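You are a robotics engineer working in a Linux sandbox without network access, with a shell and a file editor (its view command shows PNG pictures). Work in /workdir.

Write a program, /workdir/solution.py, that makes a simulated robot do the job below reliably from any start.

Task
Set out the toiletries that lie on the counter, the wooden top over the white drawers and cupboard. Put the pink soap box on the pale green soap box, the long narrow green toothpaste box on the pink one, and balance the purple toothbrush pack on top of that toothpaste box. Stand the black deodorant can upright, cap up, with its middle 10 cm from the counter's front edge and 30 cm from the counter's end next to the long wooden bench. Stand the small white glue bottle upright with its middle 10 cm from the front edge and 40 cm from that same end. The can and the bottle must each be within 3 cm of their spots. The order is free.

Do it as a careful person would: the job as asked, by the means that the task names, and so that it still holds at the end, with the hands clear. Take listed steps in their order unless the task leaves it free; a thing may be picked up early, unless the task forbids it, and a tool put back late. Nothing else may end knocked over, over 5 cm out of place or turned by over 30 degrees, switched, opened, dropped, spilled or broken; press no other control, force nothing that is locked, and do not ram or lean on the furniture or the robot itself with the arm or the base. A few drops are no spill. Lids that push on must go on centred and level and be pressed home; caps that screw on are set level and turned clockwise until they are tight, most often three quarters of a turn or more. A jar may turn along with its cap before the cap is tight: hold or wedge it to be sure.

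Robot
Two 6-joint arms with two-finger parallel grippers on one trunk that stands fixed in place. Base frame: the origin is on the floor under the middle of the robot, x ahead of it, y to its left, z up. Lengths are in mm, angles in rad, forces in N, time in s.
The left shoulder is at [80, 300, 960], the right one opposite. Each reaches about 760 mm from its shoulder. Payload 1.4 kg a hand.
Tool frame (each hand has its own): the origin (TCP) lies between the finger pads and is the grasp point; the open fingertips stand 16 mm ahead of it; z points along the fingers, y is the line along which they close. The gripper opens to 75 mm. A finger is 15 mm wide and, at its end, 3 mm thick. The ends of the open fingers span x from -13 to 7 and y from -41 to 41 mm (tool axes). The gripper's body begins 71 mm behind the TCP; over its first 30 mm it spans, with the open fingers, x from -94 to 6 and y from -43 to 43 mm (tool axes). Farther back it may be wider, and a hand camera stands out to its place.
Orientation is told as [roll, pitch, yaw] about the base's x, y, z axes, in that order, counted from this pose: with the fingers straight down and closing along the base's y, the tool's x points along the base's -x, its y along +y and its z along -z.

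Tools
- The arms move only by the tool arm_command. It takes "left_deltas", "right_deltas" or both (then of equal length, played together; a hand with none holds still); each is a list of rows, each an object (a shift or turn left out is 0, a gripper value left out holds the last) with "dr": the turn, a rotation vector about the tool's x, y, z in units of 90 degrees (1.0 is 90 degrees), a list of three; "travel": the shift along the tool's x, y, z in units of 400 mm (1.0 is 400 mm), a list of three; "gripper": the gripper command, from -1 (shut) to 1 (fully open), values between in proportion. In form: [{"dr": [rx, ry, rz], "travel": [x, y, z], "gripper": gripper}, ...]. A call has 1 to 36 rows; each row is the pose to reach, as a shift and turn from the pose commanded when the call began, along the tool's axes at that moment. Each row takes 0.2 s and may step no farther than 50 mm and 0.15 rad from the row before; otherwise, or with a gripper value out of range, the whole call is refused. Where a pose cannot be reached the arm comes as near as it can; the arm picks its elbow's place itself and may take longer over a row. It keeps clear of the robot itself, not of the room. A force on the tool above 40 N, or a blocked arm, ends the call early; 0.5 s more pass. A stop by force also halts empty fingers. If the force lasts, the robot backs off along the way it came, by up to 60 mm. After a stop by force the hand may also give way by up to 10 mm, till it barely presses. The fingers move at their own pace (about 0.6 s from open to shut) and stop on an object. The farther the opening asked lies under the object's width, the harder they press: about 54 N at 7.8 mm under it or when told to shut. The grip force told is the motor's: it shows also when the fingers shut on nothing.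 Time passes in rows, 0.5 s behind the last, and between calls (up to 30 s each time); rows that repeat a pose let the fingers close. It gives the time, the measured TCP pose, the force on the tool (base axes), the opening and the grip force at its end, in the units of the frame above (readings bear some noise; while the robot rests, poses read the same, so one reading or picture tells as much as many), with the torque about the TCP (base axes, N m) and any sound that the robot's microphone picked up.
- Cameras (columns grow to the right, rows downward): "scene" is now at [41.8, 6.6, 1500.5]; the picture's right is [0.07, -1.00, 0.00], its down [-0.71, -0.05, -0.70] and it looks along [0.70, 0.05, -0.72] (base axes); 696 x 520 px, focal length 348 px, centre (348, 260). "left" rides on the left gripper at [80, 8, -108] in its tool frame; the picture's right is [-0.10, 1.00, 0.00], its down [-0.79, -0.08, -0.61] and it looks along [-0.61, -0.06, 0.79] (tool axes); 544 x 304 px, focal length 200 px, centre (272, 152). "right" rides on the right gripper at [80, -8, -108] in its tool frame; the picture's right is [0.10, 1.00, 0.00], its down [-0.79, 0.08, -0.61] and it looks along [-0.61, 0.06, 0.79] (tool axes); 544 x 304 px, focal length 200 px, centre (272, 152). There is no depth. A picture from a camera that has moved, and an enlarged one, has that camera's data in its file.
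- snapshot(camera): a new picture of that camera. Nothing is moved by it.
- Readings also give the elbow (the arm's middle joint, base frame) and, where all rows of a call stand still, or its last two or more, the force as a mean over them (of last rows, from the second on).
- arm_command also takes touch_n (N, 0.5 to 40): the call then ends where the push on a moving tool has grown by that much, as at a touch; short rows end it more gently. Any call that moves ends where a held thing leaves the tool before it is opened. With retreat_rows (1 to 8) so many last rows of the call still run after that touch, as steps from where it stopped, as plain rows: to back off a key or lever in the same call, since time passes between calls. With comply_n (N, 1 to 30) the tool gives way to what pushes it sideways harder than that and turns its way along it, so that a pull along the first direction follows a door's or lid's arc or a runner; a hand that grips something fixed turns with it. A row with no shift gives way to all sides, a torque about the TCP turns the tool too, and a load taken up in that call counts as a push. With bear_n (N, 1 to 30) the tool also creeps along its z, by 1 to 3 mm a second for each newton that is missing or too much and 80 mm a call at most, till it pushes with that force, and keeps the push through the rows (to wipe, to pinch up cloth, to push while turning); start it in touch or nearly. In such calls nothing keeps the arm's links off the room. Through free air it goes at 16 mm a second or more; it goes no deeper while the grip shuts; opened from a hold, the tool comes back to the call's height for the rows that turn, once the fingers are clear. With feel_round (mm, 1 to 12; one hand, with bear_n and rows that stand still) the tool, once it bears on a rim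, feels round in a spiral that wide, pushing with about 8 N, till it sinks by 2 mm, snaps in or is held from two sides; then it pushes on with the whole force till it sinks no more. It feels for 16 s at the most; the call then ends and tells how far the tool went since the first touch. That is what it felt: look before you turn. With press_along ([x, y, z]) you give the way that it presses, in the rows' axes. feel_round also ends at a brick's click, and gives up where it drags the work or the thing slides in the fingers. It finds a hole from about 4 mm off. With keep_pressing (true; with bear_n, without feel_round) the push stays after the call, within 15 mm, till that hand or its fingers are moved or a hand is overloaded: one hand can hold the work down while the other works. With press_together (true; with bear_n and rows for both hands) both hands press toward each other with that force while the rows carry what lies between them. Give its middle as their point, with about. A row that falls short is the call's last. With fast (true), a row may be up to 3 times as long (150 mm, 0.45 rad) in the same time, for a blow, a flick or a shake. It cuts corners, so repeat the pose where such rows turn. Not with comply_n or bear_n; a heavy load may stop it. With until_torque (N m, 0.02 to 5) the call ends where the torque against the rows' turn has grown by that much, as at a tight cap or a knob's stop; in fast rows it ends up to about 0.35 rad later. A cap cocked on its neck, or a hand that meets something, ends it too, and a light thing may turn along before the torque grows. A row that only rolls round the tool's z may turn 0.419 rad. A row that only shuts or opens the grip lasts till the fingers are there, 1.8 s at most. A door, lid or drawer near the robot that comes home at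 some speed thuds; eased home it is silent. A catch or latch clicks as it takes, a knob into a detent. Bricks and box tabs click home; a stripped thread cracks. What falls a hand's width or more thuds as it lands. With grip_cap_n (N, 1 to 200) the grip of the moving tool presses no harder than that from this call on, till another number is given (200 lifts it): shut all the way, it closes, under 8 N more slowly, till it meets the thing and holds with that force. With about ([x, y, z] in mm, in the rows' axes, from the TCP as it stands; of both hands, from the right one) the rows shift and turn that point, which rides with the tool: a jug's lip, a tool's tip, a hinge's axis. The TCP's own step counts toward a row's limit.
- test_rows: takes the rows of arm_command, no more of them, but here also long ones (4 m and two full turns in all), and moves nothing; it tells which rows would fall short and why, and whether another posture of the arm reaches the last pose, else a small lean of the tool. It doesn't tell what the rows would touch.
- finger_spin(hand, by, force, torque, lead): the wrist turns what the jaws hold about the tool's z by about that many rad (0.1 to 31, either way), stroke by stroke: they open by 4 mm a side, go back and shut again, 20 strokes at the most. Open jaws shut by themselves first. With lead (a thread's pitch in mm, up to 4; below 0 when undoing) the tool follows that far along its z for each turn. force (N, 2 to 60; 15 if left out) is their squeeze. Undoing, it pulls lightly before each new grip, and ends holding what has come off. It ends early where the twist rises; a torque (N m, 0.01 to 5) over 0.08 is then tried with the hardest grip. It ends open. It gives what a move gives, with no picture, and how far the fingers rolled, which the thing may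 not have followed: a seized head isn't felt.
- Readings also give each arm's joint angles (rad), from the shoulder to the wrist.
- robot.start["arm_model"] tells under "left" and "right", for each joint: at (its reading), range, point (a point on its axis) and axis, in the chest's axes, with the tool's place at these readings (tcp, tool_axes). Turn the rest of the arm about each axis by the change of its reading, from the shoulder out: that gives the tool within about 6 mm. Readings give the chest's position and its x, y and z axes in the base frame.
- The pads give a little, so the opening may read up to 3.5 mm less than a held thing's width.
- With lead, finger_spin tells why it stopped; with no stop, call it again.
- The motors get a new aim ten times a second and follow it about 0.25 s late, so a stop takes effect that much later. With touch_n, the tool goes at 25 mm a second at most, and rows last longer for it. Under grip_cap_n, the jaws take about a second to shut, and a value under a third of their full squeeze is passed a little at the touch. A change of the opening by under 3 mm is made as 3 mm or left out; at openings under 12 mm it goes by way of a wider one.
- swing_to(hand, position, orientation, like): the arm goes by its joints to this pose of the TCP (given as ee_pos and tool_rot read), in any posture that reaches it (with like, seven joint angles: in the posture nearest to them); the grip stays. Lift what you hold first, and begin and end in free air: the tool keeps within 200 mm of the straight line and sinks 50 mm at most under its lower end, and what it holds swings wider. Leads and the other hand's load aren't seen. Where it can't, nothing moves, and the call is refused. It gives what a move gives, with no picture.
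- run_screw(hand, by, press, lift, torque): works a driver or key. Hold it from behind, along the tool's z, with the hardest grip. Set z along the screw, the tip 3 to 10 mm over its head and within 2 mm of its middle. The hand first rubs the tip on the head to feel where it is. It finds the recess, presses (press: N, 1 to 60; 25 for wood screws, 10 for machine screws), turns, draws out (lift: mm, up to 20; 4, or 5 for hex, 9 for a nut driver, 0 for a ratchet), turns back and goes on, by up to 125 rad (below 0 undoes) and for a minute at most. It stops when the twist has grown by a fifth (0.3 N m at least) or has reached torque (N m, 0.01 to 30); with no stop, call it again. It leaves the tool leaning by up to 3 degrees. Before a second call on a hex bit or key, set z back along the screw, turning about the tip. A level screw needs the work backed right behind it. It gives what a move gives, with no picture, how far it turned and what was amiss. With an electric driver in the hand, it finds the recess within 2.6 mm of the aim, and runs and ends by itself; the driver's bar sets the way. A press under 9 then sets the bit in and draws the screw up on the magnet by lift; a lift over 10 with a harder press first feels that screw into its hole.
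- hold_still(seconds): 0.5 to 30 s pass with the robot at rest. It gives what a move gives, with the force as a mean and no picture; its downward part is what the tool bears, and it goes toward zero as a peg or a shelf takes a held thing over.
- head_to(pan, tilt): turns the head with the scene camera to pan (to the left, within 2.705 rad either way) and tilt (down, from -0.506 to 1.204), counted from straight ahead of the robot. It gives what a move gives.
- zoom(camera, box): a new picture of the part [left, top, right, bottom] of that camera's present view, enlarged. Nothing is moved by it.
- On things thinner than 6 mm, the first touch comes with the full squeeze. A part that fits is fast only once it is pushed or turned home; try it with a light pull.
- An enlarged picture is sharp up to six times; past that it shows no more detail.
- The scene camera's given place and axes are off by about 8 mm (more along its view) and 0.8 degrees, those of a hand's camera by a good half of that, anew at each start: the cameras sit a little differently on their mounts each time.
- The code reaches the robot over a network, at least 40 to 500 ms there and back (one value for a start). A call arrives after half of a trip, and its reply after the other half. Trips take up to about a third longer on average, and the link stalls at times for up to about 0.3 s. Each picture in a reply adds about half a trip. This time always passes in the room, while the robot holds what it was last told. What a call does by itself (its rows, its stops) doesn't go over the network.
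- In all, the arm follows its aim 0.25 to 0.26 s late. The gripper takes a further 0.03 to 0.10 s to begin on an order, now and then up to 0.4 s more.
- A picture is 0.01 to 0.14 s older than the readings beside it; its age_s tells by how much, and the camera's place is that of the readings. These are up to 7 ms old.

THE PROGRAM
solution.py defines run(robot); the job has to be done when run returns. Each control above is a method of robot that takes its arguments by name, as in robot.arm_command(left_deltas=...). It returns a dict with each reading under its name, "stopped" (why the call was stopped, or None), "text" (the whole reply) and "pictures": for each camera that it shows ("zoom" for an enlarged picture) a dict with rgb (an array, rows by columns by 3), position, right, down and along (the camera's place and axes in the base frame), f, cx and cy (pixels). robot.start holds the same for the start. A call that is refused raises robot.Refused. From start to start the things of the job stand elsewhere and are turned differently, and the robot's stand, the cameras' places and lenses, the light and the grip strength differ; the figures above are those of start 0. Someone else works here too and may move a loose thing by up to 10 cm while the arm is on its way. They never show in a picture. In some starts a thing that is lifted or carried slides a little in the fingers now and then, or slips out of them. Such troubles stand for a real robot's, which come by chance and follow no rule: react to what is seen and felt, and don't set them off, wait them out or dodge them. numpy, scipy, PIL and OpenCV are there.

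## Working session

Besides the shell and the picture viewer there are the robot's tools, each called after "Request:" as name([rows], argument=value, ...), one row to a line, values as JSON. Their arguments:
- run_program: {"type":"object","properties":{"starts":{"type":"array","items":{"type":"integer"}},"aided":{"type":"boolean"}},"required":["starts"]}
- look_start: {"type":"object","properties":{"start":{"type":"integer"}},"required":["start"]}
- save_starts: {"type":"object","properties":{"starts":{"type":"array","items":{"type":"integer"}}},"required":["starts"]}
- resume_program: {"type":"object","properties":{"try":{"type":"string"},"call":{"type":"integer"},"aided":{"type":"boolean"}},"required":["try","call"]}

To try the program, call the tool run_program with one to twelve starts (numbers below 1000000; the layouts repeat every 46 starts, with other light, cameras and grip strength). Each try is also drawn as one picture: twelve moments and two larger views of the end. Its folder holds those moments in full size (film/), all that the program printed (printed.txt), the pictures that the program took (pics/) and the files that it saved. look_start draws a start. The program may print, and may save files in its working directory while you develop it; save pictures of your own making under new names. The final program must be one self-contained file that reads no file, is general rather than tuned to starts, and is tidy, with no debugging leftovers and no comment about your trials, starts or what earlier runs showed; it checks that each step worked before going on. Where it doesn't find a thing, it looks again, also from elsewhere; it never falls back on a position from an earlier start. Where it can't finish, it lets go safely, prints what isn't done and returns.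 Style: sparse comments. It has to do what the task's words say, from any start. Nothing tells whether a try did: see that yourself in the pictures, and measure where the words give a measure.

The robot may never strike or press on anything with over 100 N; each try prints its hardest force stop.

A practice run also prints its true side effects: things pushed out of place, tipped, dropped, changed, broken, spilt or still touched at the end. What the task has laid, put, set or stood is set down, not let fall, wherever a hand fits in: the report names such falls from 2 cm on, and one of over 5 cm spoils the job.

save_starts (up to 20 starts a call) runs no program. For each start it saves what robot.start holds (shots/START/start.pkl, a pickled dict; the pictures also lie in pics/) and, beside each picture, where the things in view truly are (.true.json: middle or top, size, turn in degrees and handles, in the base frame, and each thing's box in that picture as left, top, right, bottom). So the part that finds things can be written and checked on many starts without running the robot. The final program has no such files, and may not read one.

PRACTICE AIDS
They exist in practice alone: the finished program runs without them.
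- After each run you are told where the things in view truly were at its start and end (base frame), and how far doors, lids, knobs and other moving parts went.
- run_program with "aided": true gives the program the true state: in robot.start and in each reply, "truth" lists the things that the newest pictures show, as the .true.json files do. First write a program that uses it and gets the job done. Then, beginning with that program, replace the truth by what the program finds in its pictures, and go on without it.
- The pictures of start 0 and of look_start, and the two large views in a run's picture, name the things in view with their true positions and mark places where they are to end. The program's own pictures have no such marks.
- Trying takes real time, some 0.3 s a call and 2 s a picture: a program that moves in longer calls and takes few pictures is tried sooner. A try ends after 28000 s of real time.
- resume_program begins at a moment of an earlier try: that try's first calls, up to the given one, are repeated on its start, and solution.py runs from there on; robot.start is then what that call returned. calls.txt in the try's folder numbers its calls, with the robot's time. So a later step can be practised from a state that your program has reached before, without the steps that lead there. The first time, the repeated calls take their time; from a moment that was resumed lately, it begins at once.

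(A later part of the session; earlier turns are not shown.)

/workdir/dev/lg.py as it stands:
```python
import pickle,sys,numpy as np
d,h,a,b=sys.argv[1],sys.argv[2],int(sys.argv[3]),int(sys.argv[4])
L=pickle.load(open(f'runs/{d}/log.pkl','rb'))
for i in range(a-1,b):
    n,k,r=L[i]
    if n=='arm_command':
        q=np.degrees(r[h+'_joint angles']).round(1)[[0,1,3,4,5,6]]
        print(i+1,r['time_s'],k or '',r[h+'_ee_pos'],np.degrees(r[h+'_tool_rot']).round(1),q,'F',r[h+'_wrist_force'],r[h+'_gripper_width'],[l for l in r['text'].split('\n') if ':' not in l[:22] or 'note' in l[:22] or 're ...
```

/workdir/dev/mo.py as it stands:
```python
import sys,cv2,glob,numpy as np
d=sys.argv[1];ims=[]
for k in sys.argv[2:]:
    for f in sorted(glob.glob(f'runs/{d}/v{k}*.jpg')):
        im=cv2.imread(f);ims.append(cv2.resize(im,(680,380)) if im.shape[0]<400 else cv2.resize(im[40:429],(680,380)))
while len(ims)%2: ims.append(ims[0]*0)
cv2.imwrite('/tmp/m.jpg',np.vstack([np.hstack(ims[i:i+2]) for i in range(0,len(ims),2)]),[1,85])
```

Request:
run_program(starts=[128,129,130,131,132,133,134,135,136,137,168,165])

```text
start 128: the program ran to its end; ended at 371 s after 190 calls; force stops 0; side effects: none; picture: runs/022_start128/film.png
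truly, at the start (base frame, mm): soap box middle [462.0, 76.0, 915.0], turned 43.0 degrees; soap box middle [464.0, -75.0, 915.0], turned 73.0 degrees; toothpaste box middle [497.0, -341.0, 917.0], turned 80.0 degrees; toothbrush pack middle [706.0, -252.0, 907.0], turned 119.0 degrees; deodorant can middle [470.0, 228.0, 924.0], turned 180.0 degrees; counter top [668.0, 80.0, 900.0], turned 90.0 degrees; glue bottle middle [610.0, 167.0, 944.0], turned -16.0 degrees; deodorant cap middle [470.0, 278.0, 924.0], turned 180.0 degrees; orange juice bottle middle [580.0, 410.0, 1016.0], turned -100.0 degrees; drink can middle [540.0, 510.0, 957.0], turned -100.0 degrees; top drawer unit drawer middle [627.0, 380.0, 781.0], slid to 0.0 (shut 0.0, open 475.0); glue cap middle [610.0, 167.0, 993.0], turned -16.0 degrees; lid middle [580.0, 410.0, 1129.0], turned -100.0 degrees; right stock cupboard door middle [427.0, -269.0, 511.0], turned to 0.0 degrees (shut 0.0, open 108.0); second drawer unit drawer middle [627.0, 380.0, 637.0], slid to 0.0 (shut 0.0, open 475.0)
truly, at the end (base frame, mm): soap box middle [465.0, -76.0, 946.0], turned 73.0 degrees; soap box middle [464.0, -75.0, 915.0], turned 73.0 degrees; toothpaste box middle [466.0, -96.0, 979.0], turned 72.0 degrees; toothbrush pack middle [469.0, -92.0, 1003.0], turned -108.0 degrees; deodorant can middle [492.0, 292.0, 958.0], turned 163.0 degrees; counter top [668.0, 80.0, 900.0], turned 90.0 degrees; glue bottle middle [490.0, 187.0, 944.0], turned 32.0 degrees; drink can middle [540.0, 510.0, 957.0], turned -100.0 degrees; deodorant cap middle [492.0, 292.0, 1008.0], turned 163.0 degrees; lid middle [580.0, 410.0, 1129.0], turned -100.0 degrees
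truly, parts that move: top drawer unit drawer slides from 0 (shut) to 475 (open) mm: 0 at the start, 0 to 0 on the way, 0 at the end; right stock cupboard door turns from 0 (shut) to 108 (open) degrees: 0 at the start, 0 to 0 on the way, 0 at the end; second drawer unit drawer slides from 0 (shut) to 475 (open) mm: 0 at the start, 0 to 0 on the way, 0 at the end; left stock cupboard door turns from 0 (shut) to 108 (open) degrees: 0 at the start, 0 to 0 on the way, 0 at the end; light switch rocker turns from -7 (shut) to 7 (open) degrees: 7 at the start, 7 to 7 on the way, 7 at the end
can glue >pack pink paste paste [154:the toothpaste box is not where it was seen] pack [190:All toiletries are set out.] real 452

start 129: the program ran to its end; ended at 379 s after 254 calls; force stops 0; side effects: glue tipped; picture: runs/022_start129/film.png
truly, at the start (base frame, mm): soap box middle [472.0, 46.0, 915.0], turned 43.0 degrees; soap box middle [472.0, -120.0, 915.0], turned 24.0 degrees; toothpaste box middle [530.0, -283.0, 917.0], turned -119.0 degrees; toothbrush pack middle [712.0, -225.0, 907.0], turned 148.0 degrees; deodorant can middle [470.0, 278.0, 924.0], turned 180.0 degrees; counter top [668.0, 130.0, 900.0], turned 90.0 degrees; glue bottle middle [606.0, 180.0, 944.0], turned 103.0 degrees; deodorant cap middle [470.0, 328.0, 924.0], turned 180.0 degrees; orange juice bottle middle [580.0, 460.0, 1016.0], turned -100.0 degrees; glue cap middle [606.0, 180.0, 993.0], turned 103.0 degrees; drink can middle [540.0, 560.0, 957.0], turned -100.0 degrees; top drawer unit drawer middle [627.0, 430.0, 781.0], slid to 0.0 (shut 0.0, open 475.0); right stock cupboard door middle [427.0, -219.0, 511.0], turned to 0.0 degrees (shut 0.0, open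 108.0); lid middle [580.0, 460.0, 1129.0], turned -100.0 degrees; second drawer unit drawer middle [627.0, 430.0, 637.0], slid to 0.0 (shut 0.0, open 475.0)
truly, at the end (base frame, mm): soap box middle [472.0, 46.0, 915.0], turned 43.0 degrees; soap box middle [472.0, -120.0, 915.0], turned 24.0 degrees; toothpaste box middle [530.0, -283.0, 917.0], turned -119.0 degrees; toothbrush pack middle [712.0, -225.0, 907.0], turned 148.0 degrees; deodorant can middle [489.0, 338.0, 958.0], turned 173.0 degrees; counter top [668.0, 130.0, 900.0], turned 90.0 degrees; glue bottle middle [424.0, 239.0, 916.0], turned 60.0 degrees; deodorant cap middle [489.0, 338.0, 1008.0], turned 173.0 degrees; drink can middle [540.0, 560.0, 957.0], turned -100.0 degrees; lid middle [580.0, 460.0, 1129.0], turned -100.0 degrees; orange juice bottle middle [580.0, 460.0, 1016.0], turned -100.0 degrees
truly, parts that move: top drawer unit drawer slides from 0 (shut) to 475 (open) mm: 0 at the start, 0 to 0 on the way, 0 at the end; right stock cupboard door turns from 0 (shut) to 108 (open) degrees: 0 at the start, 0 to 0 on the way, 0 at the end; second drawer unit drawer slides from 0 (shut) to 475 (open) mm: 0 at the start, 0 to 0 on the way, 0 at the end; left stock cupboard door turns from 0 (shut) to 108 (open) degrees: 0 at the start, 0 to 0 on the way, 0 at the end
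can glue [60:STOP stopped in row 10 (left hand): the held thing left the tool; the commanded pose is now the measured one] [60:stopped in row 10 (left hand): the held thing left the tool; the commanded pose is now the measured one] [80:STOP stopped in row 4 (left hand): the arm was blocked (hand on something outside); the commanded pose is now ] [80:stopped in row 4 (left hand): the arm was blocked (hand on something outside); the commanded pose is now the m] [90:the left arm fell short] [99:the glue bottle has not come down on its place] [109:the glue bottle has not come down on its place] [118:the glue bottle has not come down on its place] [128:the glue bottle has not come down on its place] [137:the glue bottle has not come down on its place] [147:the glue bottle has not come down on its place] [158:the glue bottle has not come down on its place] [168:the glue bottle has not come down on its place] [178:the glue bottle has not come down on its place] [188:the glue bottle has not come down on its place] [198:the glue bottle has not come down on its place] [208:the glue bottle has not come down on its place] [218:the glue bottle has not come down on its place] [228:the glue bottle has not come down on its place] [239:the glue bottle has not come down on its place] [254:Stopped, as too many steps went wrong. Not in place: glue bottle, pink soap box, toothpaste box, toothbrush pa] real 740

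start 130: the program ran to its end; ended at 336 s after 202 calls; force stops 0; side effects: none; picture: runs/022_start130/film.png
truly, at the start (base frame, mm): soap box middle [497.0, 83.0, 915.0], turned -64.0 degrees; soap box middle [486.0, -143.0, 915.0], turned 4.0 degrees; toothpaste box middle [519.0, -370.0, 917.0], turned 157.0 degrees; toothbrush pack middle [693.0, -171.0, 907.0], turned -130.0 degrees; deodorant can middle [520.0, 228.0, 924.0], turned 180.0 degrees; counter top [718.0, 80.0, 900.0], turned 90.0 degrees; glue bottle middle [622.0, 244.0, 944.0], turned 136.0 degrees; deodorant cap middle [520.0, 278.0, 924.0], turned 180.0 degrees; glue cap middle [622.0, 244.0, 993.0], turned 136.0 degrees; orange juice bottle middle [630.0, 410.0, 1016.0], turned -100.0 degrees; drink can middle [590.0, 510.0, 957.0], turned -100.0 degrees; top drawer unit drawer middle [677.0, 380.0, 781.0], slid to 0.0 (shut 0.0, open 475.0); lid middle [630.0, 410.0, 1129.0], turned -100.0 degrees; second drawer unit drawer middle [677.0, 380.0, 637.0], slid to 0.0 (shut 0.0, open 475.0); right stock cupboard door middle [477.0, -269.0, 511.0], turned to 0.0 degrees (shut 0.0, open 108.0)
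truly, at the end (base frame, mm): soap box middle [486.0, -144.0, 946.0], turned -34.0 degrees; soap box middle [486.0, -143.0, 915.0], turned 4.0 degrees; toothpaste box middle [487.0, -143.0, 979.0], turned 145.0 degrees; toothbrush pack middle [489.0, -140.0, 1003.0], turned 146.0 degrees; deodorant can middle [545.0, 290.0, 958.0], turned 165.0 degrees; counter top [718.0, 80.0, 900.0], turned 90.0 degrees; glue bottle middle [543.0, 188.0, 944.0], turned 28.0 degrees
truly, parts that move: top drawer unit drawer slides from 0 (shut) to 475 (open) mm: 0 at the start, 0 to 0 on the way, 0 at the end; second drawer unit drawer slides from 0 (shut) to 475 (open) mm: 0 at the start, 0 to 0 on the way, 0 at the end; right stock cupboard door turns from 0 (shut) to 108 (open) degrees: 0 at the start, 0 to 0 on the way, 0 at the end; left stock cupboard door turns from 0 (shut) to 108 (open) degrees: 0 at the start, 0 to 0 on the way, 0 at the end
can glue glue pink paste pack [202:All toiletries are set out.] real 461

start 131: the program ran to its end; ended at 405 s after 200 calls; force stops 0; side effects: none; picture: runs/022_start131/film.png
truly, at the start (base frame, mm): soap box middle [518.0, 77.0, 915.0], turned 117.0 degrees; soap box middle [494.0, -65.0, 915.0], turned -128.0 degrees; toothpaste box middle [500.0, -247.0, 917.0], turned 177.0 degrees; toothbrush pack middle [748.0, -121.0, 907.0], turned 107.0 degrees; deodorant can middle [520.0, 328.0, 924.0], turned 180.0 degrees; counter top [718.0, 180.0, 900.0], turned 90.0 degrees; glue bottle middle [658.0, 299.0, 944.0], turned 72.0 degrees; deodorant cap middle [520.0, 378.0, 924.0], turned 180.0 degrees; glue cap middle [658.0, 299.0, 993.0], turned 72.0 degrees; orange juice bottle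 middle [630.0, 510.0, 1016.0], turned -100.0 degrees; top drawer unit drawer middle [677.0, 480.0, 781.0], slid to 0.0 (shut 0.0, open 475.0); drink can middle [590.0, 610.0, 957.0], turned -100.0 degrees; lid middle [630.0, 510.0, 1129.0], turned -100.0 degrees; second drawer unit drawer middle [677.0, 480.0, 637.0], slid to 0.0 (shut 0.0, open 475.0); left stock cupboard door middle [477.0, 129.0, 511.0], turned to 0.0 degrees (shut 0.0, open 108.0); right stock cupboard door middle [477.0, -169.0, 511.0], turned to 0.0 degrees (shut 0.0, open 108.0)
truly, at the end (base frame, mm): soap box middle [495.0, -66.0, 946.0], turned 97.0 degrees; soap box middle [494.0, -65.0, 915.0], turned -128.0 degrees; toothpaste box middle [495.0, -66.0, 979.0], turned -91.0 degrees; toothbrush pack middle [498.0, -65.0, 1003.0], turned 98.0 degrees; deodorant can middle [541.0, 390.0, 958.0], turned -171.0 degrees; counter top [718.0, 180.0, 900.0], turned 90.0 degrees; glue bottle middle [544.0, 287.0, 944.0], turned 72.0 degrees; deodorant cap middle [541.0, 390.0, 1008.0], turned -171.0 degrees
truly, parts that move: top drawer unit drawer slides from 0 (shut) to 475 (open) mm: 0 at the start, 0 to 0 on the way, 0 at the end; second drawer unit drawer slides from 0 (shut) to 475 (open) mm: 0 at the start, 0 to 0 on the way, 0 at the end; left stock cupboard door turns from 0 (shut) to 108 (open) degrees: 0 at the start, 0 to 0 on the way, 0 at the end; right stock cupboard door turns from 0 (shut) to 108 (open) degrees: 0 at the start, 0 to 0 on the way, 0 at the end; light switch rocker turns from -7 (shut) to 7 (open) degrees: 7 at the start, 7 to 7 on the way, 7 at the end
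can glue >pack >pack pink paste pack [200:All toiletries are set out.] real 490

start 132: the program ran to its end; ended at 269 s after 150 calls; force stops 0; side effects: none; picture: runs/022_start132/film.png
truly, at the start (base frame, mm): soap box middle [477.0, 50.0, 915.0], turned -154.0 degrees; soap box middle [441.0, -68.0, 915.0], turned -92.0 degrees; toothpaste box middle [488.0, -314.0, 917.0], turned 52.0 degrees; toothbrush pack middle [694.0, -186.0, 907.0], turned -136.0 degrees; deodorant can middle [470.0, 278.0, 924.0], turned 180.0 degrees; counter top [668.0, 130.0, 900.0], turned 90.0 degrees; glue bottle middle [597.0, 164.0, 944.0], turned -92.0 degrees; deodorant cap middle [470.0, 328.0, 924.0], turned 180.0 degrees; orange juice bottle middle [580.0, 460.0, 1016.0], turned -100.0 degrees; glue cap middle [597.0, 164.0, 993.0], turned -92.0 degrees; drink can middle [540.0, 560.0, 957.0], turned -100.0 degrees; top drawer unit drawer middle [627.0, 430.0, 781.0], slid to 0.0 (shut 0.0, open 475.0); lid middle [580.0, 460.0, 1129.0], turned -100.0 degrees; right stock cupboard door middle [427.0, -219.0, 511.0], turned to 0.0 degrees (shut 0.0, open 108.0); second drawer unit drawer middle [627.0, 430.0, 637.0], slid to 0.0 (shut 0.0, open 475.0)
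truly, at the end (base frame, mm): soap box middle [442.0, -69.0, 946.0], turned -93.0 degrees; soap box middle [441.0, -68.0, 915.0], turned -92.0 degrees; toothpaste box middle [444.0, -70.0, 979.0], turned 86.0 degrees; toothbrush pack middle [446.0, -68.0, 1003.0], turned -93.0 degrees; deodorant can middle [493.0, 338.0, 958.0], turned 174.0 degrees; counter top [668.0, 130.0, 900.0], turned 90.0 degrees; glue bottle middle [493.0, 226.0, 944.0], turned -3.0 degrees; deodorant cap middle [493.0, 338.0, 1008.0], turned 174.0 degrees; drink can middle [540.0, 560.0, 957.0], turned -100.0 degrees; lid middle [580.0, 460.0, 1129.0], turned -100.0 degrees; orange juice bottle middle [580.0, 460.0, 1016.0], turned -100.0 degrees
truly, parts that move: top drawer unit drawer slides from 0 (shut) to 475 (open) mm: 0 at the start, 0 to 0 on the way, 0 at the end; right stock cupboard door turns from 0 (shut) to 108 (open) degrees: 0 at the start, 0 to 0 on the way, 0 at the end; second drawer unit drawer slides from 0 (shut) to 475 (open) mm: 0 at the start, 0 to 0 on the way, 0 at the end; left stock cupboard door turns from 0 (shut) to 108 (open) degrees: 0 at the start, 0 to 0 on the way, 0 at the end; light switch rocker turns from -7 (shut) to 7 (open) degrees: 7 at the start, 7 to 7 on the way, 7 at the end
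can glue pink paste pack [150:All toiletries are set out.] real 335

start 133: the program ran to its end; ended at 312 s after 165 calls; force stops 0; side effects: none; picture: runs/022_start133/film.png
truly, at the start (base frame, mm): soap box middle [461.0, 22.0, 915.0], turned -110.0 degrees; soap box middle [438.0, -141.0, 915.0], turned 105.0 degrees; toothpaste box middle [475.0, -291.0, 917.0], turned 33.0 degrees; toothbrush pack middle [712.0, -201.0, 907.0], turned -175.0 degrees; deodorant can middle [470.0, 278.0, 924.0], turned 180.0 degrees; counter top [668.0, 130.0, 900.0], turned 90.0 degrees; glue bottle middle [575.0, 169.0, 944.0], turned -133.0 degrees; deodorant cap middle [470.0, 328.0, 924.0], turned 180.0 degrees; glue cap middle [575.0, 169.0, 993.0], turned -133.0 degrees; orange juice bottle middle [580.0, 460.0, 1016.0], turned -100.0 degrees; drink can middle [540.0, 560.0, 957.0], turned -100.0 degrees; top drawer unit drawer middle [627.0, 430.0, 781.0], slid to 0.0 (shut 0.0, open 475.0); lid middle [580.0, 460.0, 1129.0], turned -100.0 degrees; right stock cupboard door middle [427.0, -219.0, 511.0], turned to 0.0 degrees (shut 0.0, open 108.0); second drawer unit drawer middle [627.0, 430.0, 637.0], slid to 0.0 (shut 0.0, open 475.0)
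truly, at the end (base frame, mm): soap box middle [441.0, -142.0, 946.0], turned -91.0 degrees; soap box middle [438.0, -141.0, 915.0], turned 105.0 degrees; toothpaste box middle [446.0, -142.0, 979.0], turned 88.0 degrees; toothbrush pack middle [448.0, -143.0, 1003.0], turned -100.0 degrees; deodorant can middle [490.0, 339.0, 958.0], turned 163.0 degrees; counter top [668.0, 130.0, 900.0], turned 90.0 degrees; glue bottle middle [492.0, 240.0, 944.0], turned -106.0 degrees; deodorant cap middle [490.0, 339.0, 1008.0], turned 163.0 degrees; drink can middle [540.0, 560.0, 957.0], turned -100.0 degrees; lid middle [580.0, 460.0, 1129.0], turned -100.0 degrees; orange juice bottle middle [580.0, 460.0, 1016.0], turned -100.0 degrees; glue cap middle [492.0, 240.0, 993.0], turned -106.0 degrees
truly, parts that move: top drawer unit drawer slides from 0 (shut) to 475 (open) mm: 0 at the start, 0 to 0 on the way, 0 at the end; right stock cupboard door turns from 0 (shut) to 108 (open) degrees: 0 at the start, 0 to 0 on the way, 0 at the end; second drawer unit drawer slides from 0 (shut) to 475 (open) mm: 0 at the start, 0 to 0 on the way, 0 at the end; left stock cupboard door turns from 0 (shut) to 108 (open) degrees: 0 at the start, 0 to 0 on the way, 0 at the end; light switch rocker turns from -7 (shut) to 7 (open) degrees: 7 at the start, 7 to 7 on the way, 7 at the end
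can glue pink paste pack [165:All toiletries are set out.] real 385

start 134: the program ran to its end; ended at 475 s after 245 calls; force stops 0; side effects: toothbrush is still touched; picture: runs/022_start134/film.png
truly, at the start (base frame, mm): soap box middle [473.0, 28.0, 915.0], turned 67.0 degrees; soap box middle [483.0, -246.0, 915.0], turned -106.0 degrees; toothpaste box middle [651.0, -244.0, 917.0], turned -89.0 degrees; toothbrush pack middle [590.0, -200.0, 907.0], turned -90.0 degrees; deodorant can middle [470.0, 278.0, 924.0], turned 180.0 degrees; counter top [668.0, 130.0, 900.0], turned 90.0 degrees; glue bottle middle [602.0, 262.0, 944.0], turned -77.0 degrees; deodorant cap middle [470.0, 328.0, 924.0], turned 180.0 degrees; glue cap middle [602.0, 262.0, 993.0], turned -77.0 degrees; orange juice bottle middle [580.0, 460.0, 1016.0], turned -100.0 degrees; drink can middle [540.0, 560.0, 957.0], turned -100.0 degrees; top drawer unit drawer middle [627.0, 430.0, 781.0], slid to 0.0 (shut 0.0, open 475.0); lid middle [580.0, 460.0, 1129.0], turned -100.0 degrees; right stock cupboard door middle [427.0, -219.0, 511.0], turned to 0.0 degrees (shut 0.0, open 108.0); second drawer unit drawer middle [627.0, 430.0, 637.0], slid to 0.0 (shut 0.0, open 475.0)
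truly, at the end (base frame, mm): soap box middle [482.0, -248.0, 946.0], turned 74.0 degrees; soap box middle [481.0, -246.0, 915.0], turned -106.0 degrees; toothpaste box middle [482.0, -248.0, 979.0], turned -113.0 degrees; toothbrush pack middle [624.0, -209.0, 949.0], turned -151.0 degrees; deodorant can middle [493.0, 337.0, 958.0], turned 175.0 degrees; counter top [668.0, 130.0, 900.0], turned 90.0 degrees; glue bottle middle [489.0, 230.0, 944.0], turned -95.0 degrees; deodorant cap middle [493.0, 337.0, 1008.0], turned 175.0 degrees; drink can middle [540.0, 560.0, 957.0], turned -100.0 degrees; light switch rocker middle [988.0, -200.0, 1243.0], turned to 7.0 degrees (shut -7.0, open 7.0); lid middle [580.0, 460.0, 1129.0], turned -100.0 degrees; orange juice bottle middle [580.0, 460.0, 1016.0], turned -100.0 degrees; glue cap middle [489.0, 230.0, 993.0], turned -95.0 degrees
truly, parts that move: top drawer unit drawer slides from 0 (shut) to 475 (open) mm: 0 at the start, 0 to 0 on the way, 0 at the end; right stock cupboard door turns from 0 (shut) to 108 (open) degrees: 0 at the start, 0 to 0 on the way, 0 at the end; second drawer unit drawer slides from 0 (shut) to 475 (open) mm: 0 at the start, 0 to 0 on the way, 0 at the end; light switch rocker turns from -7 (shut) to 7 (open) degrees: 7 at the start, 7 to 7 on the way, 7 at the end; left stock cupboard door turns from 0 (shut) to 108 (open) degrees: 0 at the start, 0 to 0 on the way, 0 at the end
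508, in bring
    self.fetch(name, plan)
    ~~~~~~~~~~^^^^^^^^^^^^
  File "solution.py", line 1663, in <lambda>
    setattr(cls, name, lambda s, *a, **k: g(f, s, *a, **k))
                                          ~^^^^^^^^^^^^^^^
  File "solution.py", line 1688, in _
    note('FETCH', name, plan.arm.name, f'cost {plan.cost:.1f} tilt {np.degrees(np.arccos(-plan.pick.R[2,2])):.0f} lean {np.degrees(plan.pick.R[2,1]):.0f}', 'q', np.degrees(plan.arm.joints(plan.pick)).astype(int), (s.things[name].pose().inverse() * plan.pick).p); f(s, name, plan)
                                                                                                                                                                                                                                                                       ~^^^^^^^^^^^^^^^
  File "solution.py", line 1367, in fetch
    self.find_held(arm, arm.view())
    ~~~~~~~~~~~~~~^^^^^^^^^^^^^^^^^
  File "solution.py", line 1663, in <lambda>
    setattr(cls, name, lambda s, *a, **k: g(f, s, *a, **k))
                                          ~^^^^^^^^^^^^^^^
  File "solution.py", line 1677, in _
    h = arm.held; free = v.free.copy(); f(s, arm, v); v = copy.copy(v); v.free = free
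                                        ~^^^^^^^^^^^
  File "solution.py", line 1267, in find_held
    arm.held = refit_held(view, arm.held)
               ~~~~~~~~~~^^^^^^^^^^^^^^^^
  File "solution.py", line 470, in refit_held
    motion, x = align(view, [held], [], np.zeros(3), spread, [(16, 200), (8, 0), (4, 0)], start)
                ~~~~~^^^^^^^^^^^^^^^^^^^^^^^^^^^^^^^^^^^^^^^^^^^^^^^^^^^^^^^^^^^^^^^^^^^^^^^^^^^
  File "solution.py", line 451, in align
    points, normals = map(np.concatenate, zip(*[view.outline(thing, blockers) for thing in moved]))
                                                ~~~~~~~~~~~~^^^^^^^^^^^^^^^^^
  File "solution.py", line 378, in outline
    points = np.repeat(edges[:, 0], counts, 0) + tangents * np.concatenate([np.arange(n) + 0.5 for n in counts])[:, None]
                                                            ~~~~~~~~~~~~~~^^^^^^^^^^^^^^^^^^^^^^^^^^^^^^^^^^^^^^
ValueError: need at least one array to concatenate
can glue >paste >pack >paste >pack pack [166:STOP stopped in row 7 (right hand): the held thing left the tool; the commanded pose is now the measured one] [166:stopped in row 7 (right hand): the held thing left the tool; the commanded pose is now the measured one] pink >paste paste pack real 591

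start 135: the program ran to its end; ended at 431 s after 226 calls; force stops 0; side effects: none; picture: runs/022_start135/film.png
truly, at the start (base frame, mm): soap box middle [520.0, 13.0, 915.0], turned 106.0 degrees; soap box middle [480.0, -189.0, 915.0], turned 86.0 degrees; toothpaste box middle [638.0, -268.0, 917.0], turned -33.0 degrees; toothbrush pack middle [733.0, -86.0, 907.0], turned -133.0 degrees; deodorant can middle [520.0, 278.0, 924.0], turned 180.0 degrees; counter top [718.0, 130.0, 900.0], turned 90.0 degrees; glue bottle middle [654.0, 278.0, 944.0], turned 52.0 degrees; deodorant cap middle [520.0, 328.0, 924.0], turned 180.0 degrees; glue cap middle [654.0, 278.0, 993.0], turned 52.0 degrees; orange juice bottle middle [630.0, 460.0, 1016.0], turned -100.0 degrees; top drawer unit drawer middle [677.0, 430.0, 781.0], slid to 0.0 (shut 0.0, open 475.0); drink can middle [590.0, 560.0, 957.0], turned -100.0 degrees; lid middle [630.0, 460.0, 1129.0], turned -100.0 degrees; right stock cupboard door middle [477.0, -219.0, 511.0], turned to 0.0 degrees (shut 0.0, open 108.0); second drawer unit drawer middle [677.0, 430.0, 637.0], slid to 0.0 (shut 0.0, open 475.0); left stock cupboard door middle [477.0, 79.0, 511.0], turned to 0.0 degrees (shut 0.0, open 108.0)
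truly, at the end (base frame, mm): soap box middle [481.0, -188.0, 946.0], turned 87.0 degrees; soap box middle [480.0, -189.0, 915.0], turned 86.0 degrees; toothpaste box middle [480.0, -188.0, 979.0], turned 71.0 degrees; toothbrush pack middle [483.0, -186.0, 1003.0], turned -117.0 degrees; deodorant can middle [536.0, 341.0, 958.0], turned 173.0 degrees; counter top [718.0, 130.0, 900.0], turned 90.0 degrees; glue bottle middle [545.0, 238.0, 944.0], turned 51.0 degrees; deodorant cap middle [536.0, 341.0, 1008.0], turned 173.0 degrees
truly, parts that move: top drawer unit drawer slides from 0 (shut) to 475 (open) mm: 0 at the start, 0 to 0 on the way, 0 at the end; right stock cupboard door turns from 0 (shut) to 108 (open) degrees: 0 at the start, 0 to 0 on the way, 0 at the end; second drawer unit drawer slides from 0 (shut) to 475 (open) mm: 0 at the start, 0 to 0 on the way, 0 at the end; left stock cupboard door turns from 0 (shut) to 108 (open) degrees: 0 at the start, 0 to 0 on the way, 0 at the end
can glue >pink [82:the pink soap box is not where it was seen] >paste pink paste >pack >pack pack [226:All toiletries are set out.] real 522

start 136: the program ran to its end; ended at 430 s after 205 calls; force stops 0; side effects: none; picture: runs/022_start136/film.png
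truly, at the start (base frame, mm): soap box middle [461.0, 74.0, 915.0], turned -86.0 degrees; soap box middle [462.0, -137.0, 915.0], turned -15.0 degrees; toothpaste box middle [488.0, -283.0, 917.0], turned -117.0 degrees; toothbrush pack middle [616.0, -123.0, 907.0], turned 71.0 degrees; deodorant can middle [470.0, 278.0, 924.0], turned 180.0 degrees; counter top [668.0, 130.0, 900.0], turned 90.0 degrees; glue bottle middle [579.0, 269.0, 944.0], turned 54.0 degrees; deodorant cap middle [470.0, 328.0, 924.0], turned 180.0 degrees; glue cap middle [579.0, 269.0, 993.0], turned 54.0 degrees; orange juice bottle middle [580.0, 460.0, 1016.0], turned -100.0 degrees; drink can middle [540.0, 560.0, 957.0], turned -100.0 degrees; top drawer unit drawer middle [627.0, 430.0, 781.0], slid to 0.0 (shut 0.0, open 475.0); right stock cupboard door middle [427.0, -219.0, 511.0], turned to 0.0 degrees (shut 0.0, open 108.0); lid middle [580.0, 460.0, 1129.0], turned -100.0 degrees; second drawer unit drawer middle [627.0, 430.0, 637.0], slid to 0.0 (shut 0.0, open 475.0)
truly, at the end (base frame, mm): soap box middle [520.0, -103.0, 946.0], turned 161.0 degrees; soap box middle [520.0, -103.0, 915.0], turned -19.0 degrees; toothpaste box middle [518.0, -102.0, 979.0], turned 159.0 degrees; toothbrush pack middle [523.0, -103.0, 1003.0], turned -21.0 degrees; deodorant can middle [491.0, 339.0, 958.0], turned 164.0 degrees; counter top [668.0, 130.0, 900.0], turned 90.0 degrees; glue bottle middle [491.0, 237.0, 944.0], turned 52.0 degrees; deodorant cap middle [491.0, 339.0, 1008.0], turned 164.0 degrees; drink can middle [540.0, 560.0, 957.0], turned -100.0 degrees; lid middle [580.0, 460.0, 1129.0], turned -100.0 degrees; orange juice bottle middle [580.0, 460.0, 1016.0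], turned -100.0 degrees
truly, parts that move: top drawer unit drawer slides from 0 (shut) to 475 (open) mm: 0 at the start, 0 to 0 on the way, 0 at the end; right stock cupboard door turns from 0 (shut) to 108 (open) degrees: 0 at the start, 0 to 0 on the way, 0 at the end; second drawer unit drawer slides from 0 (shut) to 475 (open) mm: 0 at the start, 0 to 0 on the way, 0 at the end; left stock cupboard door turns from 0 (shut) to 108 (open) degrees: 0 at the start, 0 to 0 on the way, 0 at the end
can glue pink [79:the pink soap box cannot be reached that way] pink [102:the green soap box is not where it was seen] [105:the green soap box is not where it was seen] [108:the green soap box is not where it was seen] pink paste pack [205:All toiletries are set out.] real 568

start 137: the program ran to its end; ended at 439 s after 233 calls; force stops 0; side effects: none; picture: runs/022_start137/film.png
truly, at the start (base frame, mm): soap box middle [467.0, -21.0, 915.0], turned 157.0 degrees; soap box middle [435.0, -304.0, 915.0], turned -113.0 degrees; toothpaste box middle [520.0, -320.0, 917.0], turned 90.0 degrees; toothbrush pack middle [600.0, -307.0, 907.0], turned 90.0 degrees; deodorant can middle [470.0, 228.0, 924.0], turned 180.0 degrees; counter top [668.0, 80.0, 900.0], turned 90.0 degrees; glue bottle middle [589.0, 187.0, 944.0], turned 34.0 degrees; deodorant cap middle [470.0, 278.0, 924.0], turned 180.0 degrees; orange juice bottle middle [580.0, 410.0, 1016.0], turned -100.0 degrees; drink can middle [540.0, 510.0, 957.0], turned -100.0 degrees; glue cap middle [589.0, 187.0, 993.0], turned 34.0 degrees; top drawer unit drawer middle [627.0, 380.0, 781.0], slid to 0.0 (shut 0.0, open 475.0); lid middle [580.0, 410.0, 1129.0], turned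 -100.0 degrees; right stock cupboard door middle [427.0, -269.0, 511.0], turned to 0.0 degrees (shut 0.0, open 108.0); second drawer unit drawer middle [627.0, 380.0, 637.0], slid to 0.0 (shut 0.0, open 475.0)
truly, at the end (base frame, mm): soap box middle [435.0, -306.0, 946.0], turned -113.0 degrees; soap box middle [435.0, -304.0, 915.0], turned -113.0 degrees; toothpaste box middle [437.0, -309.0, 979.0], turned 59.0 degrees; toothbrush pack middle [438.0, -310.0, 1003.0], turned -120.0 degrees; deodorant can middle [491.0, 290.0, 958.0], turned 165.0 degrees; counter top [668.0, 80.0, 900.0], turned 90.0 degrees; glue bottle middle [493.0, 189.0, 944.0], turned 10.0 degrees; drink can middle [540.0, 510.0, 957.0], turned -100.0 degrees; deodorant cap middle [491.0, 290.0, 1008.0], turned 165.0 degrees; lid middle [580.0, 410.0, 1129.0], turned -100.0 degrees; orange juice bottle middle [580.0, 410.0, 1016.0], turned -100.0 degrees
truly, parts that move: top drawer unit drawer slides from 0 (shut) to 475 (open) mm: 0 at the start, 0 to 0 on the way, 0 at the end; right stock cupboard door turns from 0 (shut) to 108 (open) degrees: 0 at the start, 0 to 0 on the way, 0 at the end; second drawer unit drawer slides from 0 (shut) to 475 (open) mm: 0 at the start, 0 to 0 on the way, 0 at the end; light switch rocker turns from -7 (shut) to 7 (open) degrees: 7 at the start, 7 to 7 on the way, 7 at the end; left stock cupboard door turns from 0 (shut) to 108 (open) degrees: 0 at the start, 0 to 0 on the way, 0 at the end
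can glue >paste [87:the toothpaste box is not where it was seen] >pack >pack pink paste pack [198:STOP stopped in row 8 (right hand): the held thing left the tool; the commanded pose is now the measured one] [198:stopped in row 8 (right hand): the held thing left the tool; the commanded pose is now the measured one] pack [233:All toiletries are set out.] real 544

start 168: the program ran to its end; ended at 333 s after 187 calls; force stops 0; side effects: none; picture: runs/022_start168/film.png
truly, at the start (base frame, mm): soap box middle [480.0, 17.0, 915.0], turned -64.0 degrees; soap box middle [488.0, -132.0, 915.0], turned 153.0 degrees; toothpaste box middle [526.0, -322.0, 917.0], turned -18.0 degrees; toothbrush pack middle [648.0, -122.0, 907.0], turned 67.0 degrees; deodorant can middle [520.0, 278.0, 924.0], turned 180.0 degrees; counter top [718.0, 130.0, 900.0], turned 90.0 degrees; glue bottle middle [625.0, 269.0, 944.0], turned -58.0 degrees; glue cap middle [625.0, 269.0, 993.0], turned -59.0 degrees; orange juice bottle middle [630.0, 460.0, 1016.0], turned -100.0 degrees; top drawer unit drawer middle [677.0, 430.0, 781.0], slid to 0.0 (shut 0.0, open 475.0); drink can middle [590.0, 560.0, 957.0], turned -100.0 degrees; lid middle [630.0, 460.0, 1129.0], turned -100.0 degrees; right stock cupboard door middle [477.0, -219.0, 511.0], turned to 0.0 degrees (shut 0.0, open 108.0); second drawer unit drawer middle [677.0, 430.0, 637.0], slid to 0.0 (shut 0.0, open 475.0); left stock cupboard door middle [477.0, 79.0, 511.0], turned to 0.0 degrees (shut 0.0, open 108.0)
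truly, at the end (base frame, mm): soap box middle [490.0, -130.0, 946.0], turned -26.0 degrees; soap box middle [488.0, -132.0, 915.0], turned 153.0 degrees; toothpaste box middle [487.0, -128.0, 979.0], turned -26.0 degrees; toothbrush pack middle [488.0, -127.0, 1003.0], turned -25.0 degrees; deodorant can middle [542.0, 341.0, 958.0], turned 174.0 degrees; counter top [718.0, 130.0, 900.0], turned 90.0 degrees; glue bottle middle [542.0, 236.0, 944.0], turned -51.0 degrees; deodorant cap middle [542.0, 341.0, 1008.0], turned 174.0 degrees; drink can middle [590.0, 560.0, 957.0], turned -100.0 degrees
truly, parts that move: top drawer unit drawer slides from 0 (shut) to 475 (open) mm: 0 at the start, 0 to 0 on the way, 0 at the end; right stock cupboard door turns from 0 (shut) to 108 (open) degrees: 0 at the start, 0 to 0 on the way, 0 at the end; second drawer unit drawer slides from 0 (shut) to 475 (open) mm: 0 at the start, 0 to 0 on the way, 0 at the end; left stock cupboard door turns from 0 (shut) to 108 (open) degrees: 0 at the start, 0 to 0 on the way, 0 at the end
can glue [52:the glue bottle cannot be reached that way] glue pink paste [128:STOP stopped in row 8 (right hand): the held thing left the tool; the commanded pose is now the measured one] [128:stopped in row 8 (right hand): the held thing left the tool; the commanded pose is now the measured one] paste pack [187:All toiletries are set out.] real 406

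start 165: the program ran to its end; ended at 301 s after 151 calls; force stops 0; side effects: none; picture: runs/022_start165/film.png
truly, at the start (base frame, mm): soap box middle [428.0, 86.0, 915.0], turned -57.0 degrees; soap box middle [460.0, -180.0, 915.0], turned 122.0 degrees; toothpaste box middle [470.0, -326.0, 917.0], turned -168.0 degrees; toothbrush pack middle [667.0, -234.0, 907.0], turned -142.0 degrees; deodorant can middle [470.0, 228.0, 924.0], turned 180.0 degrees; counter top [668.0, 80.0, 900.0], turned 90.0 degrees; glue bottle middle [578.0, 85.0, 944.0], turned -71.0 degrees; deodorant cap middle [470.0, 278.0, 924.0], turned 180.0 degrees; orange juice bottle middle [580.0, 410.0, 1016.0], turned -100.0 degrees; drink can middle [540.0, 510.0, 957.0], turned -100.0 degrees; top drawer unit drawer middle [627.0, 380.0, 781.0], slid to 0.0 (shut 0.0, open 475.0); glue cap middle [578.0, 85.0, 993.0], turned -71.0 degrees; lid middle [580.0, 410.0, 1129.0], turned -100.0 degrees; right stock cupboard door middle [427.0, -269.0, 511.0], turned to 0.0 degrees (shut 0.0, open 108.0); second drawer unit drawer middle [627.0, 380.0, 637.0], slid to 0.0 (shut 0.0, open 475.0)
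truly, at the end (base frame, mm): soap box middle [461.0, -179.0, 946.0], turned -58.0 degrees; soap box middle [460.0, -180.0, 915.0], turned 122.0 degrees; toothpaste box middle [460.0, -178.0, 979.0], turned 130.0 degrees; toothbrush pack middle [464.0, -179.0, 1003.0], turned 137.0 degrees; deodorant can middle [487.0, 302.0, 958.0], turned 162.0 degrees; counter top [668.0, 80.0, 900.0], turned 90.0 degrees; glue bottle middle [487.0, 187.0, 944.0], turned -28.0 degrees; drink can middle [540.0, 510.0, 957.0], turned -100.0 degrees; deodorant cap middle [487.0, 302.0, 1008.0], turned 162.0 degrees; lid middle [580.0, 410.0, 1129.0], turned -100.0 degrees
truly, parts that move: top drawer unit drawer slides from 0 (shut) to 475 (open) mm: 0 at the start, 0 to 0 on the way, 0 at the end; right stock cupboard door turns from 0 (shut) to 108 (open) degrees: 0 at the start, 0 to 0 on the way, 0 at the end; second drawer unit drawer slides from 0 (shut) to 475 (open) mm: 0 at the start, 0 to 0 on the way, 0 at the end; left stock cupboard door turns from 0 (shut) to 108 (open) degrees: 0 at the start, 0 to 0 on the way, 0 at the end; light switch rocker turns from -7 (shut) to 7 (open) degrees: 7 at the start, 7 to 7 on the way, 7 at the end
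can glue pink paste pack [151:All toiletries are set out.] real 366
```

```bash
cd /workdir && sed -n '/FETCH glue/,/^\[11[0-9]\]/p' runs/022_start129/notes.txt | cut -c1-200; python dev/lg.py 022_start129 left 56 100 | cut -c1-135; python dev/mo.py 022_start129 059 06 07 | head; ls runs/022_start129/v0[5-9]*
```

```text
[46] FETCH glue left cost 2.4 tilt 46 lean 0 q [-9 37 69 30 13 15] [-2.2 -2.9 -8.4]
[51] look l d [ 3.7 -2.8  9.5  0.6  1.3 -0.5] counter:1.00/65 glue:0.97/57 paste:0.98/45 green:1.00/39 pink:0.98/56 pack:0.97/17
[54] look l d [-0.3 -2.2 -0.5 -0.  -0.  -0.3] counter:1.00/55 glue:0.98/61 paste:0.94/36 green:1.00/25 pink:0.95/69 pack:0.93/17
[56] look l d [ 0.8  2.9  0.  -0.   0.   0.2] counter:0.98/49 glue:0.97/54 paste:0.96/30 green:1.00/6 pink:1.00/39 pack:0.89/20
[57]   grip 33.8 15.2
[58]   glide 60 x 1 left [3.7 0.1 8.3] F [-0.9 -0.9 -4.1]
[59] held glue moved [ 2.1 -0.6 12.3] [  0.8 -11.9   0.4] [ 0.9 42. ] w 33.8
[60] STOP stopped in row 10 (left hand): the held thing left the tool; the commanded pose is now the measured one
[60] Trying again: stopped in row 10 (left hand): the held thing left the tool; the commanded pose is now the measured one
[61] survey juice:0.29 can:0.92 drink:0.15 paste:0.85 green:0.99 pink:0.86 pack:0.91  
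[63] held glue moved [0.1 0.7 0.8] [-0.4 -0.2 -0. ] [ 0.5 31. ] w 18.6
[63] look l d [-1.2 -3.3 -1.4 -0.1 -0.4  0.2] counter:1.00/37 can:1.00/80 paste:1.00/6 green:1.00/10 pink:0.97/83 pack:1.00/15
[66]   glide 22 x 3 left [-10.3   0.6 -11.8] F [-1.  -0.4  5.5]
[67] held glue moved [0. 0. 0.] [0. 0. 0.] [ 0.5 31. ] w 18.6
[67] look l d [ 0.9 -0.6  2.5 -0.3 -0.5  0.1] counter:1.00/42 can:1.00/82 green:1.00/2 pink:0.98/77 pack:0.96/16
[70]   glide 18 x 3 left [ -8.3   1.4 -12.1] F [ 2.2  0.1 16.1]
[71] held glue moved [ 0.  -0.4 -0.1] [ 0.2  0.2 -0.1] [ 0.5 31. ] w 18.6
[71] look l d [ 2.1  0.2  2.1 -0.  -0.7  0.1] counter:1.00/41 can:1.00/82 paste:1.00/1 green:1.00/4 pink:0.96/76 pack:1.00/16
[74]   glide 18 x 3 left [-6.5  1.2 -7.2] F [ 4.4 -1.5 21.9]
[75] held glue moved [0.  0.1 0. ] [-0.1  0.2 -0.1] [ 0.5 31. ] w 18.6
[75] look l d [ 3.2 -0.5  3.6 -0.8 -0.4  0.1] counter:0.84/40 can:0.73/86 paste:1.00/2 green:1.00/6 pink:0.97/77 pack:1.00/16
[78]   glide 15 x 3 left [-7.4  1.4 -8.7] F [ 5.4 -1.7 26.9]
[79] held glue moved [-0.4  0.1 -0.3] [-0.1 -0.1 -0.1] [ 0.5 32. ] w 18.6
[79] look l d [ 1.  -0.4  5.   0.4 -1.  -0.4] counter:1.00/41 can:1.00/82 paste:1.00/3 green:1.00/4 pink:0.97/77 pack:1.00/16
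[80] STOP stopped in row 4 (left hand): the arm was blocked (hand on something outside); the commanded pose is now the measured one
[80] Trying again: stopped in row 4 (left hand): the arm was blocked (hand on something outside); the commanded pose is now the measured one
[81] survey juice:0.49 can:0.00 drink:0.00 paste:0.84 green:0.98 pink:0.85 pack:0.91  
[83] held glue moved [-0.   0.2 -0.1] [-0.2  0.   0.1] [ 0.5 32. ] w 18.6
[83] look l d [ -5.7   2.9 -12.8   0.6   2.5   0.2] counter:1.00/42 can:0.97/73 paste:1.00/8 green:1.00/16 pink:0.97/80 pack:0.99/14
[86]   glide 22 x 3 left [-9.4 -0.3 -9.9] F [1.5 1.  9.3]
[87] held glue moved [0. 0. 0.] [0. 0. 0.] [ 0.3 32. ] w 18.6
[87] look l d [ 0.6  1.8  2.   0.3 -0.2  0.1] counter:1.00/40 can:1.00/84 pink:0.96/75 pack:0.99/16
[90] Trying again: the left arm fell short
[91] survey juice:0.42 can:0.00 drink:0.49 paste:0.84 green:0.98 pink:0.86 pack:0.91  
[93] held glue moved [0. 0. 0.] [0. 0. 0.] [ 0.2 32. ] w 18.6
[93] look l d [ 0.1 -0.5 -2.6 -0.3  0.2 -0.4] counter:0.94/88 can:1.00/49 pink:0.98/66
[95] held glue moved [0. 0. 0.] [0. 0. 0.] [ 0.2 32. ] w 18.6
[95] look l d [-0.1  0.1 -0.   0.   0.1 -0.1] counter:0.96/75 can:1.00/52 pink:0.99/61
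[99]   glide down glue False 4 dz 0.0 left [-3.7  0.4 14.3] [ 0.4 -1.3 -0.5] F [ 1.8 -0.8  2.6]
[99] Trying again: the glue bottle has not come down on its place
[100] survey juice:0.48 can:0.00 drink:0.59 paste:0.84 green:0.98 pink:0.86 pack:0.91  
[102] held glue moved [0. 0. 0.] [0. 0. 0.] [ 0.2 32. ] w 18.6
[102] look l d [-0.  -2.6 -0.6  0.2 -0.2 -0. ] counter:0.90/67 can:1.00/57
[105] held glue moved [0. 0. 0.] [0. 0. 0.] [ 0.2 32. ] w 18.6
[105] look l d [ 0.1 -0.2 -0.3  0.1  0.   0.1] counter:0.87/69 can:1.00/61
[109]   glide down glue False 4 dz 0.0 left [-2.5 -1.  29.9] [ 1. -1. -1.] F [ 3.4 -1.7  2. ]
[109] Trying again: the glue bottle has not come down on its place
[110] survey juice:0.39 can:0.00 drink:0.18 paste:0.84 green:0.98 pink:0.85 pack:0.91  
57 92.6  [606.4, 180.6, 942.1] [  1.4 -45.3 -28.2] [  9.9  35.5  75.5  24.9  78.5 -13. ] F [-6.3, 1.9, 0.4] 33.8 ["left joints allow a 
58 94.8  [576.5, 193.5, 986.2] [  0.7 -43.7 -27.9] [  8.9  28.4  75.6  33.7  77.7 -13.9] F [-0.9, -0.9, -4.1] 33.8 ["left joints allow 
60 98.9  [520.4, 206.4, 987.6] [ -3.6 -31.4  13.3] [ 13.   25.3  74.5  50.1 100.1  22.6] F [0.9, -0.2, 1.3] 19.4 ["left joints allow a 
62 101.2  [476.0, 240.4, 994.4] [  1.6 -32.9  -7.4] [ 9.  11.9 91.5 43.7 92.5  1.3] F [4.5, -1.3, 0.9] 18.6 ["left joints allow a turn 
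64 103.9  [489.9, 240.6, 985.6] [  1.  -36.5  -7.6] [ 8.3 11.9 94.9 36.7 91.4  0.6] F [-0.8, -0.9, 4.8] 18.6 ["left joints allow a turn
65 105.4  [488.0, 239.0, 985.2] [  1.3 -37.   -7.7] [ 8.7 11.2 96.1 35.7 91.9  0.8] F [5.4, -0.8, 8.2] 18.6 ["left joints allow a turn 
66 107.0  [487.8, 241.1, 984.5] [  1.4 -36.8  -7.6] [ 8.5 11.2 96.1 35.9 91.9  0.7] F [-1.0, -0.4, 5.5] 18.6 ["left joints allow a turn
68 109.3  [486.3, 239.8, 983.8] [  1.4 -36.   -7.9] [ 8.7 11.6 95.5 36.9 91.9  0.7] F [4.1, -0.2, 11.3] 18.6 ["left joints allow a turn
69 111.0  [485.4, 241.3, 982.9] [  1.8 -35.9  -8. ] [ 8.6 11.4 95.8 36.8 92.1  0.5] F [2.8, 0.0, 12.4] 18.6 ["left joints allow a turn 
70 112.4  [484.9, 240.9, 982.3] [  1.8 -35.8  -8.1] [ 8.7 11.4 96.  36.8 92.2  0.5] F [2.2, 0.1, 16.1] 18.6 ["left joints allow a turn 
72 114.9  [483.4, 241.0, 980.1] [  2.  -35.5  -8.1] [ 8.8 11.4 96.3 36.8 92.4  0.6] F [1.5, 0.1, 16.5] 18.6 ["left joints allow a turn 
73 116.4  [482.9, 241.6, 978.6] [  2.  -35.1  -8. ] [ 8.7 11.6 96.3 37.  92.4  0.6] F [2.9, -1.2, 19.8] 18.6 ["left joints allow a turn
74 117.6  [481.1, 241.3, 975.3] [  1.8 -34.7  -8.2] [ 8.7 11.7 96.8 36.9 92.1  0.4] F [4.4, -1.5, 21.9] 18.6 ["left joints allow a turn
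76 120.1  [479.0, 240.3, 974.0] [  2.3 -34.9  -8.6] [ 9.1 11.1 97.9 36.1 92.6  0.4] F [2.9, -1.0, 21.6] 18.6 ["left joints allow a turn
77 121.3  [479.2, 241.1, 973.5] [  2.8 -34.7  -8.8] [ 9.1 11.3 97.6 36.4 93.   0.3] F [2.5, -0.9, 25.1] 18.6 ["left joints allow a turn
78 122.6  [478.8, 241.5, 973.1] [  2.8 -34.5  -8.7] [ 9.1 11.3 97.7 36.5 93.   0.4] F [5.4, -1.7, 26.9] 18.6 ["left joints allow a turn
80 125.4  [494.8, 238.2, 984.7] [  1.3 -39.4  -7.5] [ 8.8 10.8 97.6 32.2 92.1  1. ] F [0.3, 0.7, 4.3] 18.6 ["left joints allow a turn a
82 127.3  [461.3, 245.0, 986.8] [  2.5 -28.7  -8.2] [ 8.9 12.3 91.4 47.7 92.9  0.6] F [-5.4, 1.0, -0.7] 18.6 ["left joints allow a turn
84 130.1  [477.0, 242.0, 984.8] [  2.7 -34.6  -8.5] [ 9.  10.7 95.8 38.9 92.9  0.4] F [2.1, 0.1, 5.7] 18.6 ["left joints allow a turn a
85 131.3  [483.2, 242.2, 982.8] [  2.1 -36.1  -8.1] [ 8.7 10.8 96.8 36.4 92.4  0.4] F [0.6, 0.6, 6.8] 18.6 ["left joints allow a turn a
86 132.6  [485.4, 240.5, 981.6] [  2.  -36.5  -8.3] [ 8.8 11.  96.8 35.7 92.3  0.4] F [1.5, 1.0, 9.3] 18.6 ["left joints allow a turn a
88 135.0  [486.5, 239.2, 980.0] [  1.9 -36.3  -8.4] [ 8.9 11.4 96.7 35.6 92.2  0.4] F [2.9, 1.7, 9.3] 18.6 ["left joints allow a turn a
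89 136.5  [486.8, 237.9, 978.7] [  2.  -36.4  -8.6] [ 9.1 11.5 96.9 35.1 92.3  0.4] F [4.6, 1.3, 11.9] 18.6 ["left joints allow a turn 
90 137.9  [421.5, 235.3, 925.5] [ -1.3 -17.8  -7.5] [ 9.6 14.9 99.8 47.5 89.4  2. ] F [0.0, -0.1, 1.3] 18.6 ["left joints allow a turn 
92 141.1  [452.7, 211.6, 985.3] [  3.2 -30.1  19.8] [ 17.7  15.3  87.4  54.5 110.4  34.2] F [-3.6, 1.8, -3.2] 18.6 ["left joints allow 
94 143.4  [463.2, 212.1, 971.9] [  2.7 -33.4  20.9] [ 17.9  15.2  91.6  47.7 112.4  34.4] F [2.6, -0.2, 1.9] 18.6 ["left joints allow a
96 146.3 {'bear_n': 1.5, 'press_along': [0.555742703656302, -0.012322046066725963, 0.8312630236655019]} [463.6, 212.6, 955.5] [  2.4 -3
97 148.2 {'bear_n': 1.5, 'press_along': [0.5598012984988207, -0.008025244875242426, 0.8285880168357049]} [465.2, 212.4, 950.5] [  2.  -
98 150.1 {'bear_n': 1.5, 'press_along': [0.5688331511276672, -0.0019960972056169935, 0.8224505223866749]} [467.5, 212.4, 945.5] [  1.6 
99 151.9 {'bear_n': 1.5, 'press_along': [0.5801756588074034, 0.004015415961643835, 0.8144814800608118]} [467.9, 212.6, 942.0] [  1.4 -3
runs/022_start129/v051_look.jpg
runs/022_start129/v054_look.jpg
runs/022_start129/v056_look.jpg
runs/022_start129/v059_held.jpg
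runs/022_start129/v061_survey.jpg
runs/022_start129/v063_held.jpg
runs/022_start129/v063_look.jpg
runs/022_start129/v067_held.jpg
runs/022_start129/v067_look.jpg
runs/022_start129/v071_held.jpg
runs/022_start129/v071_look.jpg
runs/022_start129/v075_held.jpg
runs/022_start129/v075_look.jpg
runs/022_start129/v079_held.jpg
runs/022_start129/v079_look.jpg
runs/022_start129/v081_survey.jpg
runs/022_start129/v083_held.jpg
runs/022_start129/v083_look.jpg
runs/022_start129/v087_held.jpg
runs/022_start129/v087_look.jpg
runs/022_start129/v091_survey.jpg
runs/022_start129/v093_held.jpg
runs/022_start129/v093_look.jpg
runs/022_start129/v095_held.jpg
runs/022_start129/v095_look.jpg
```

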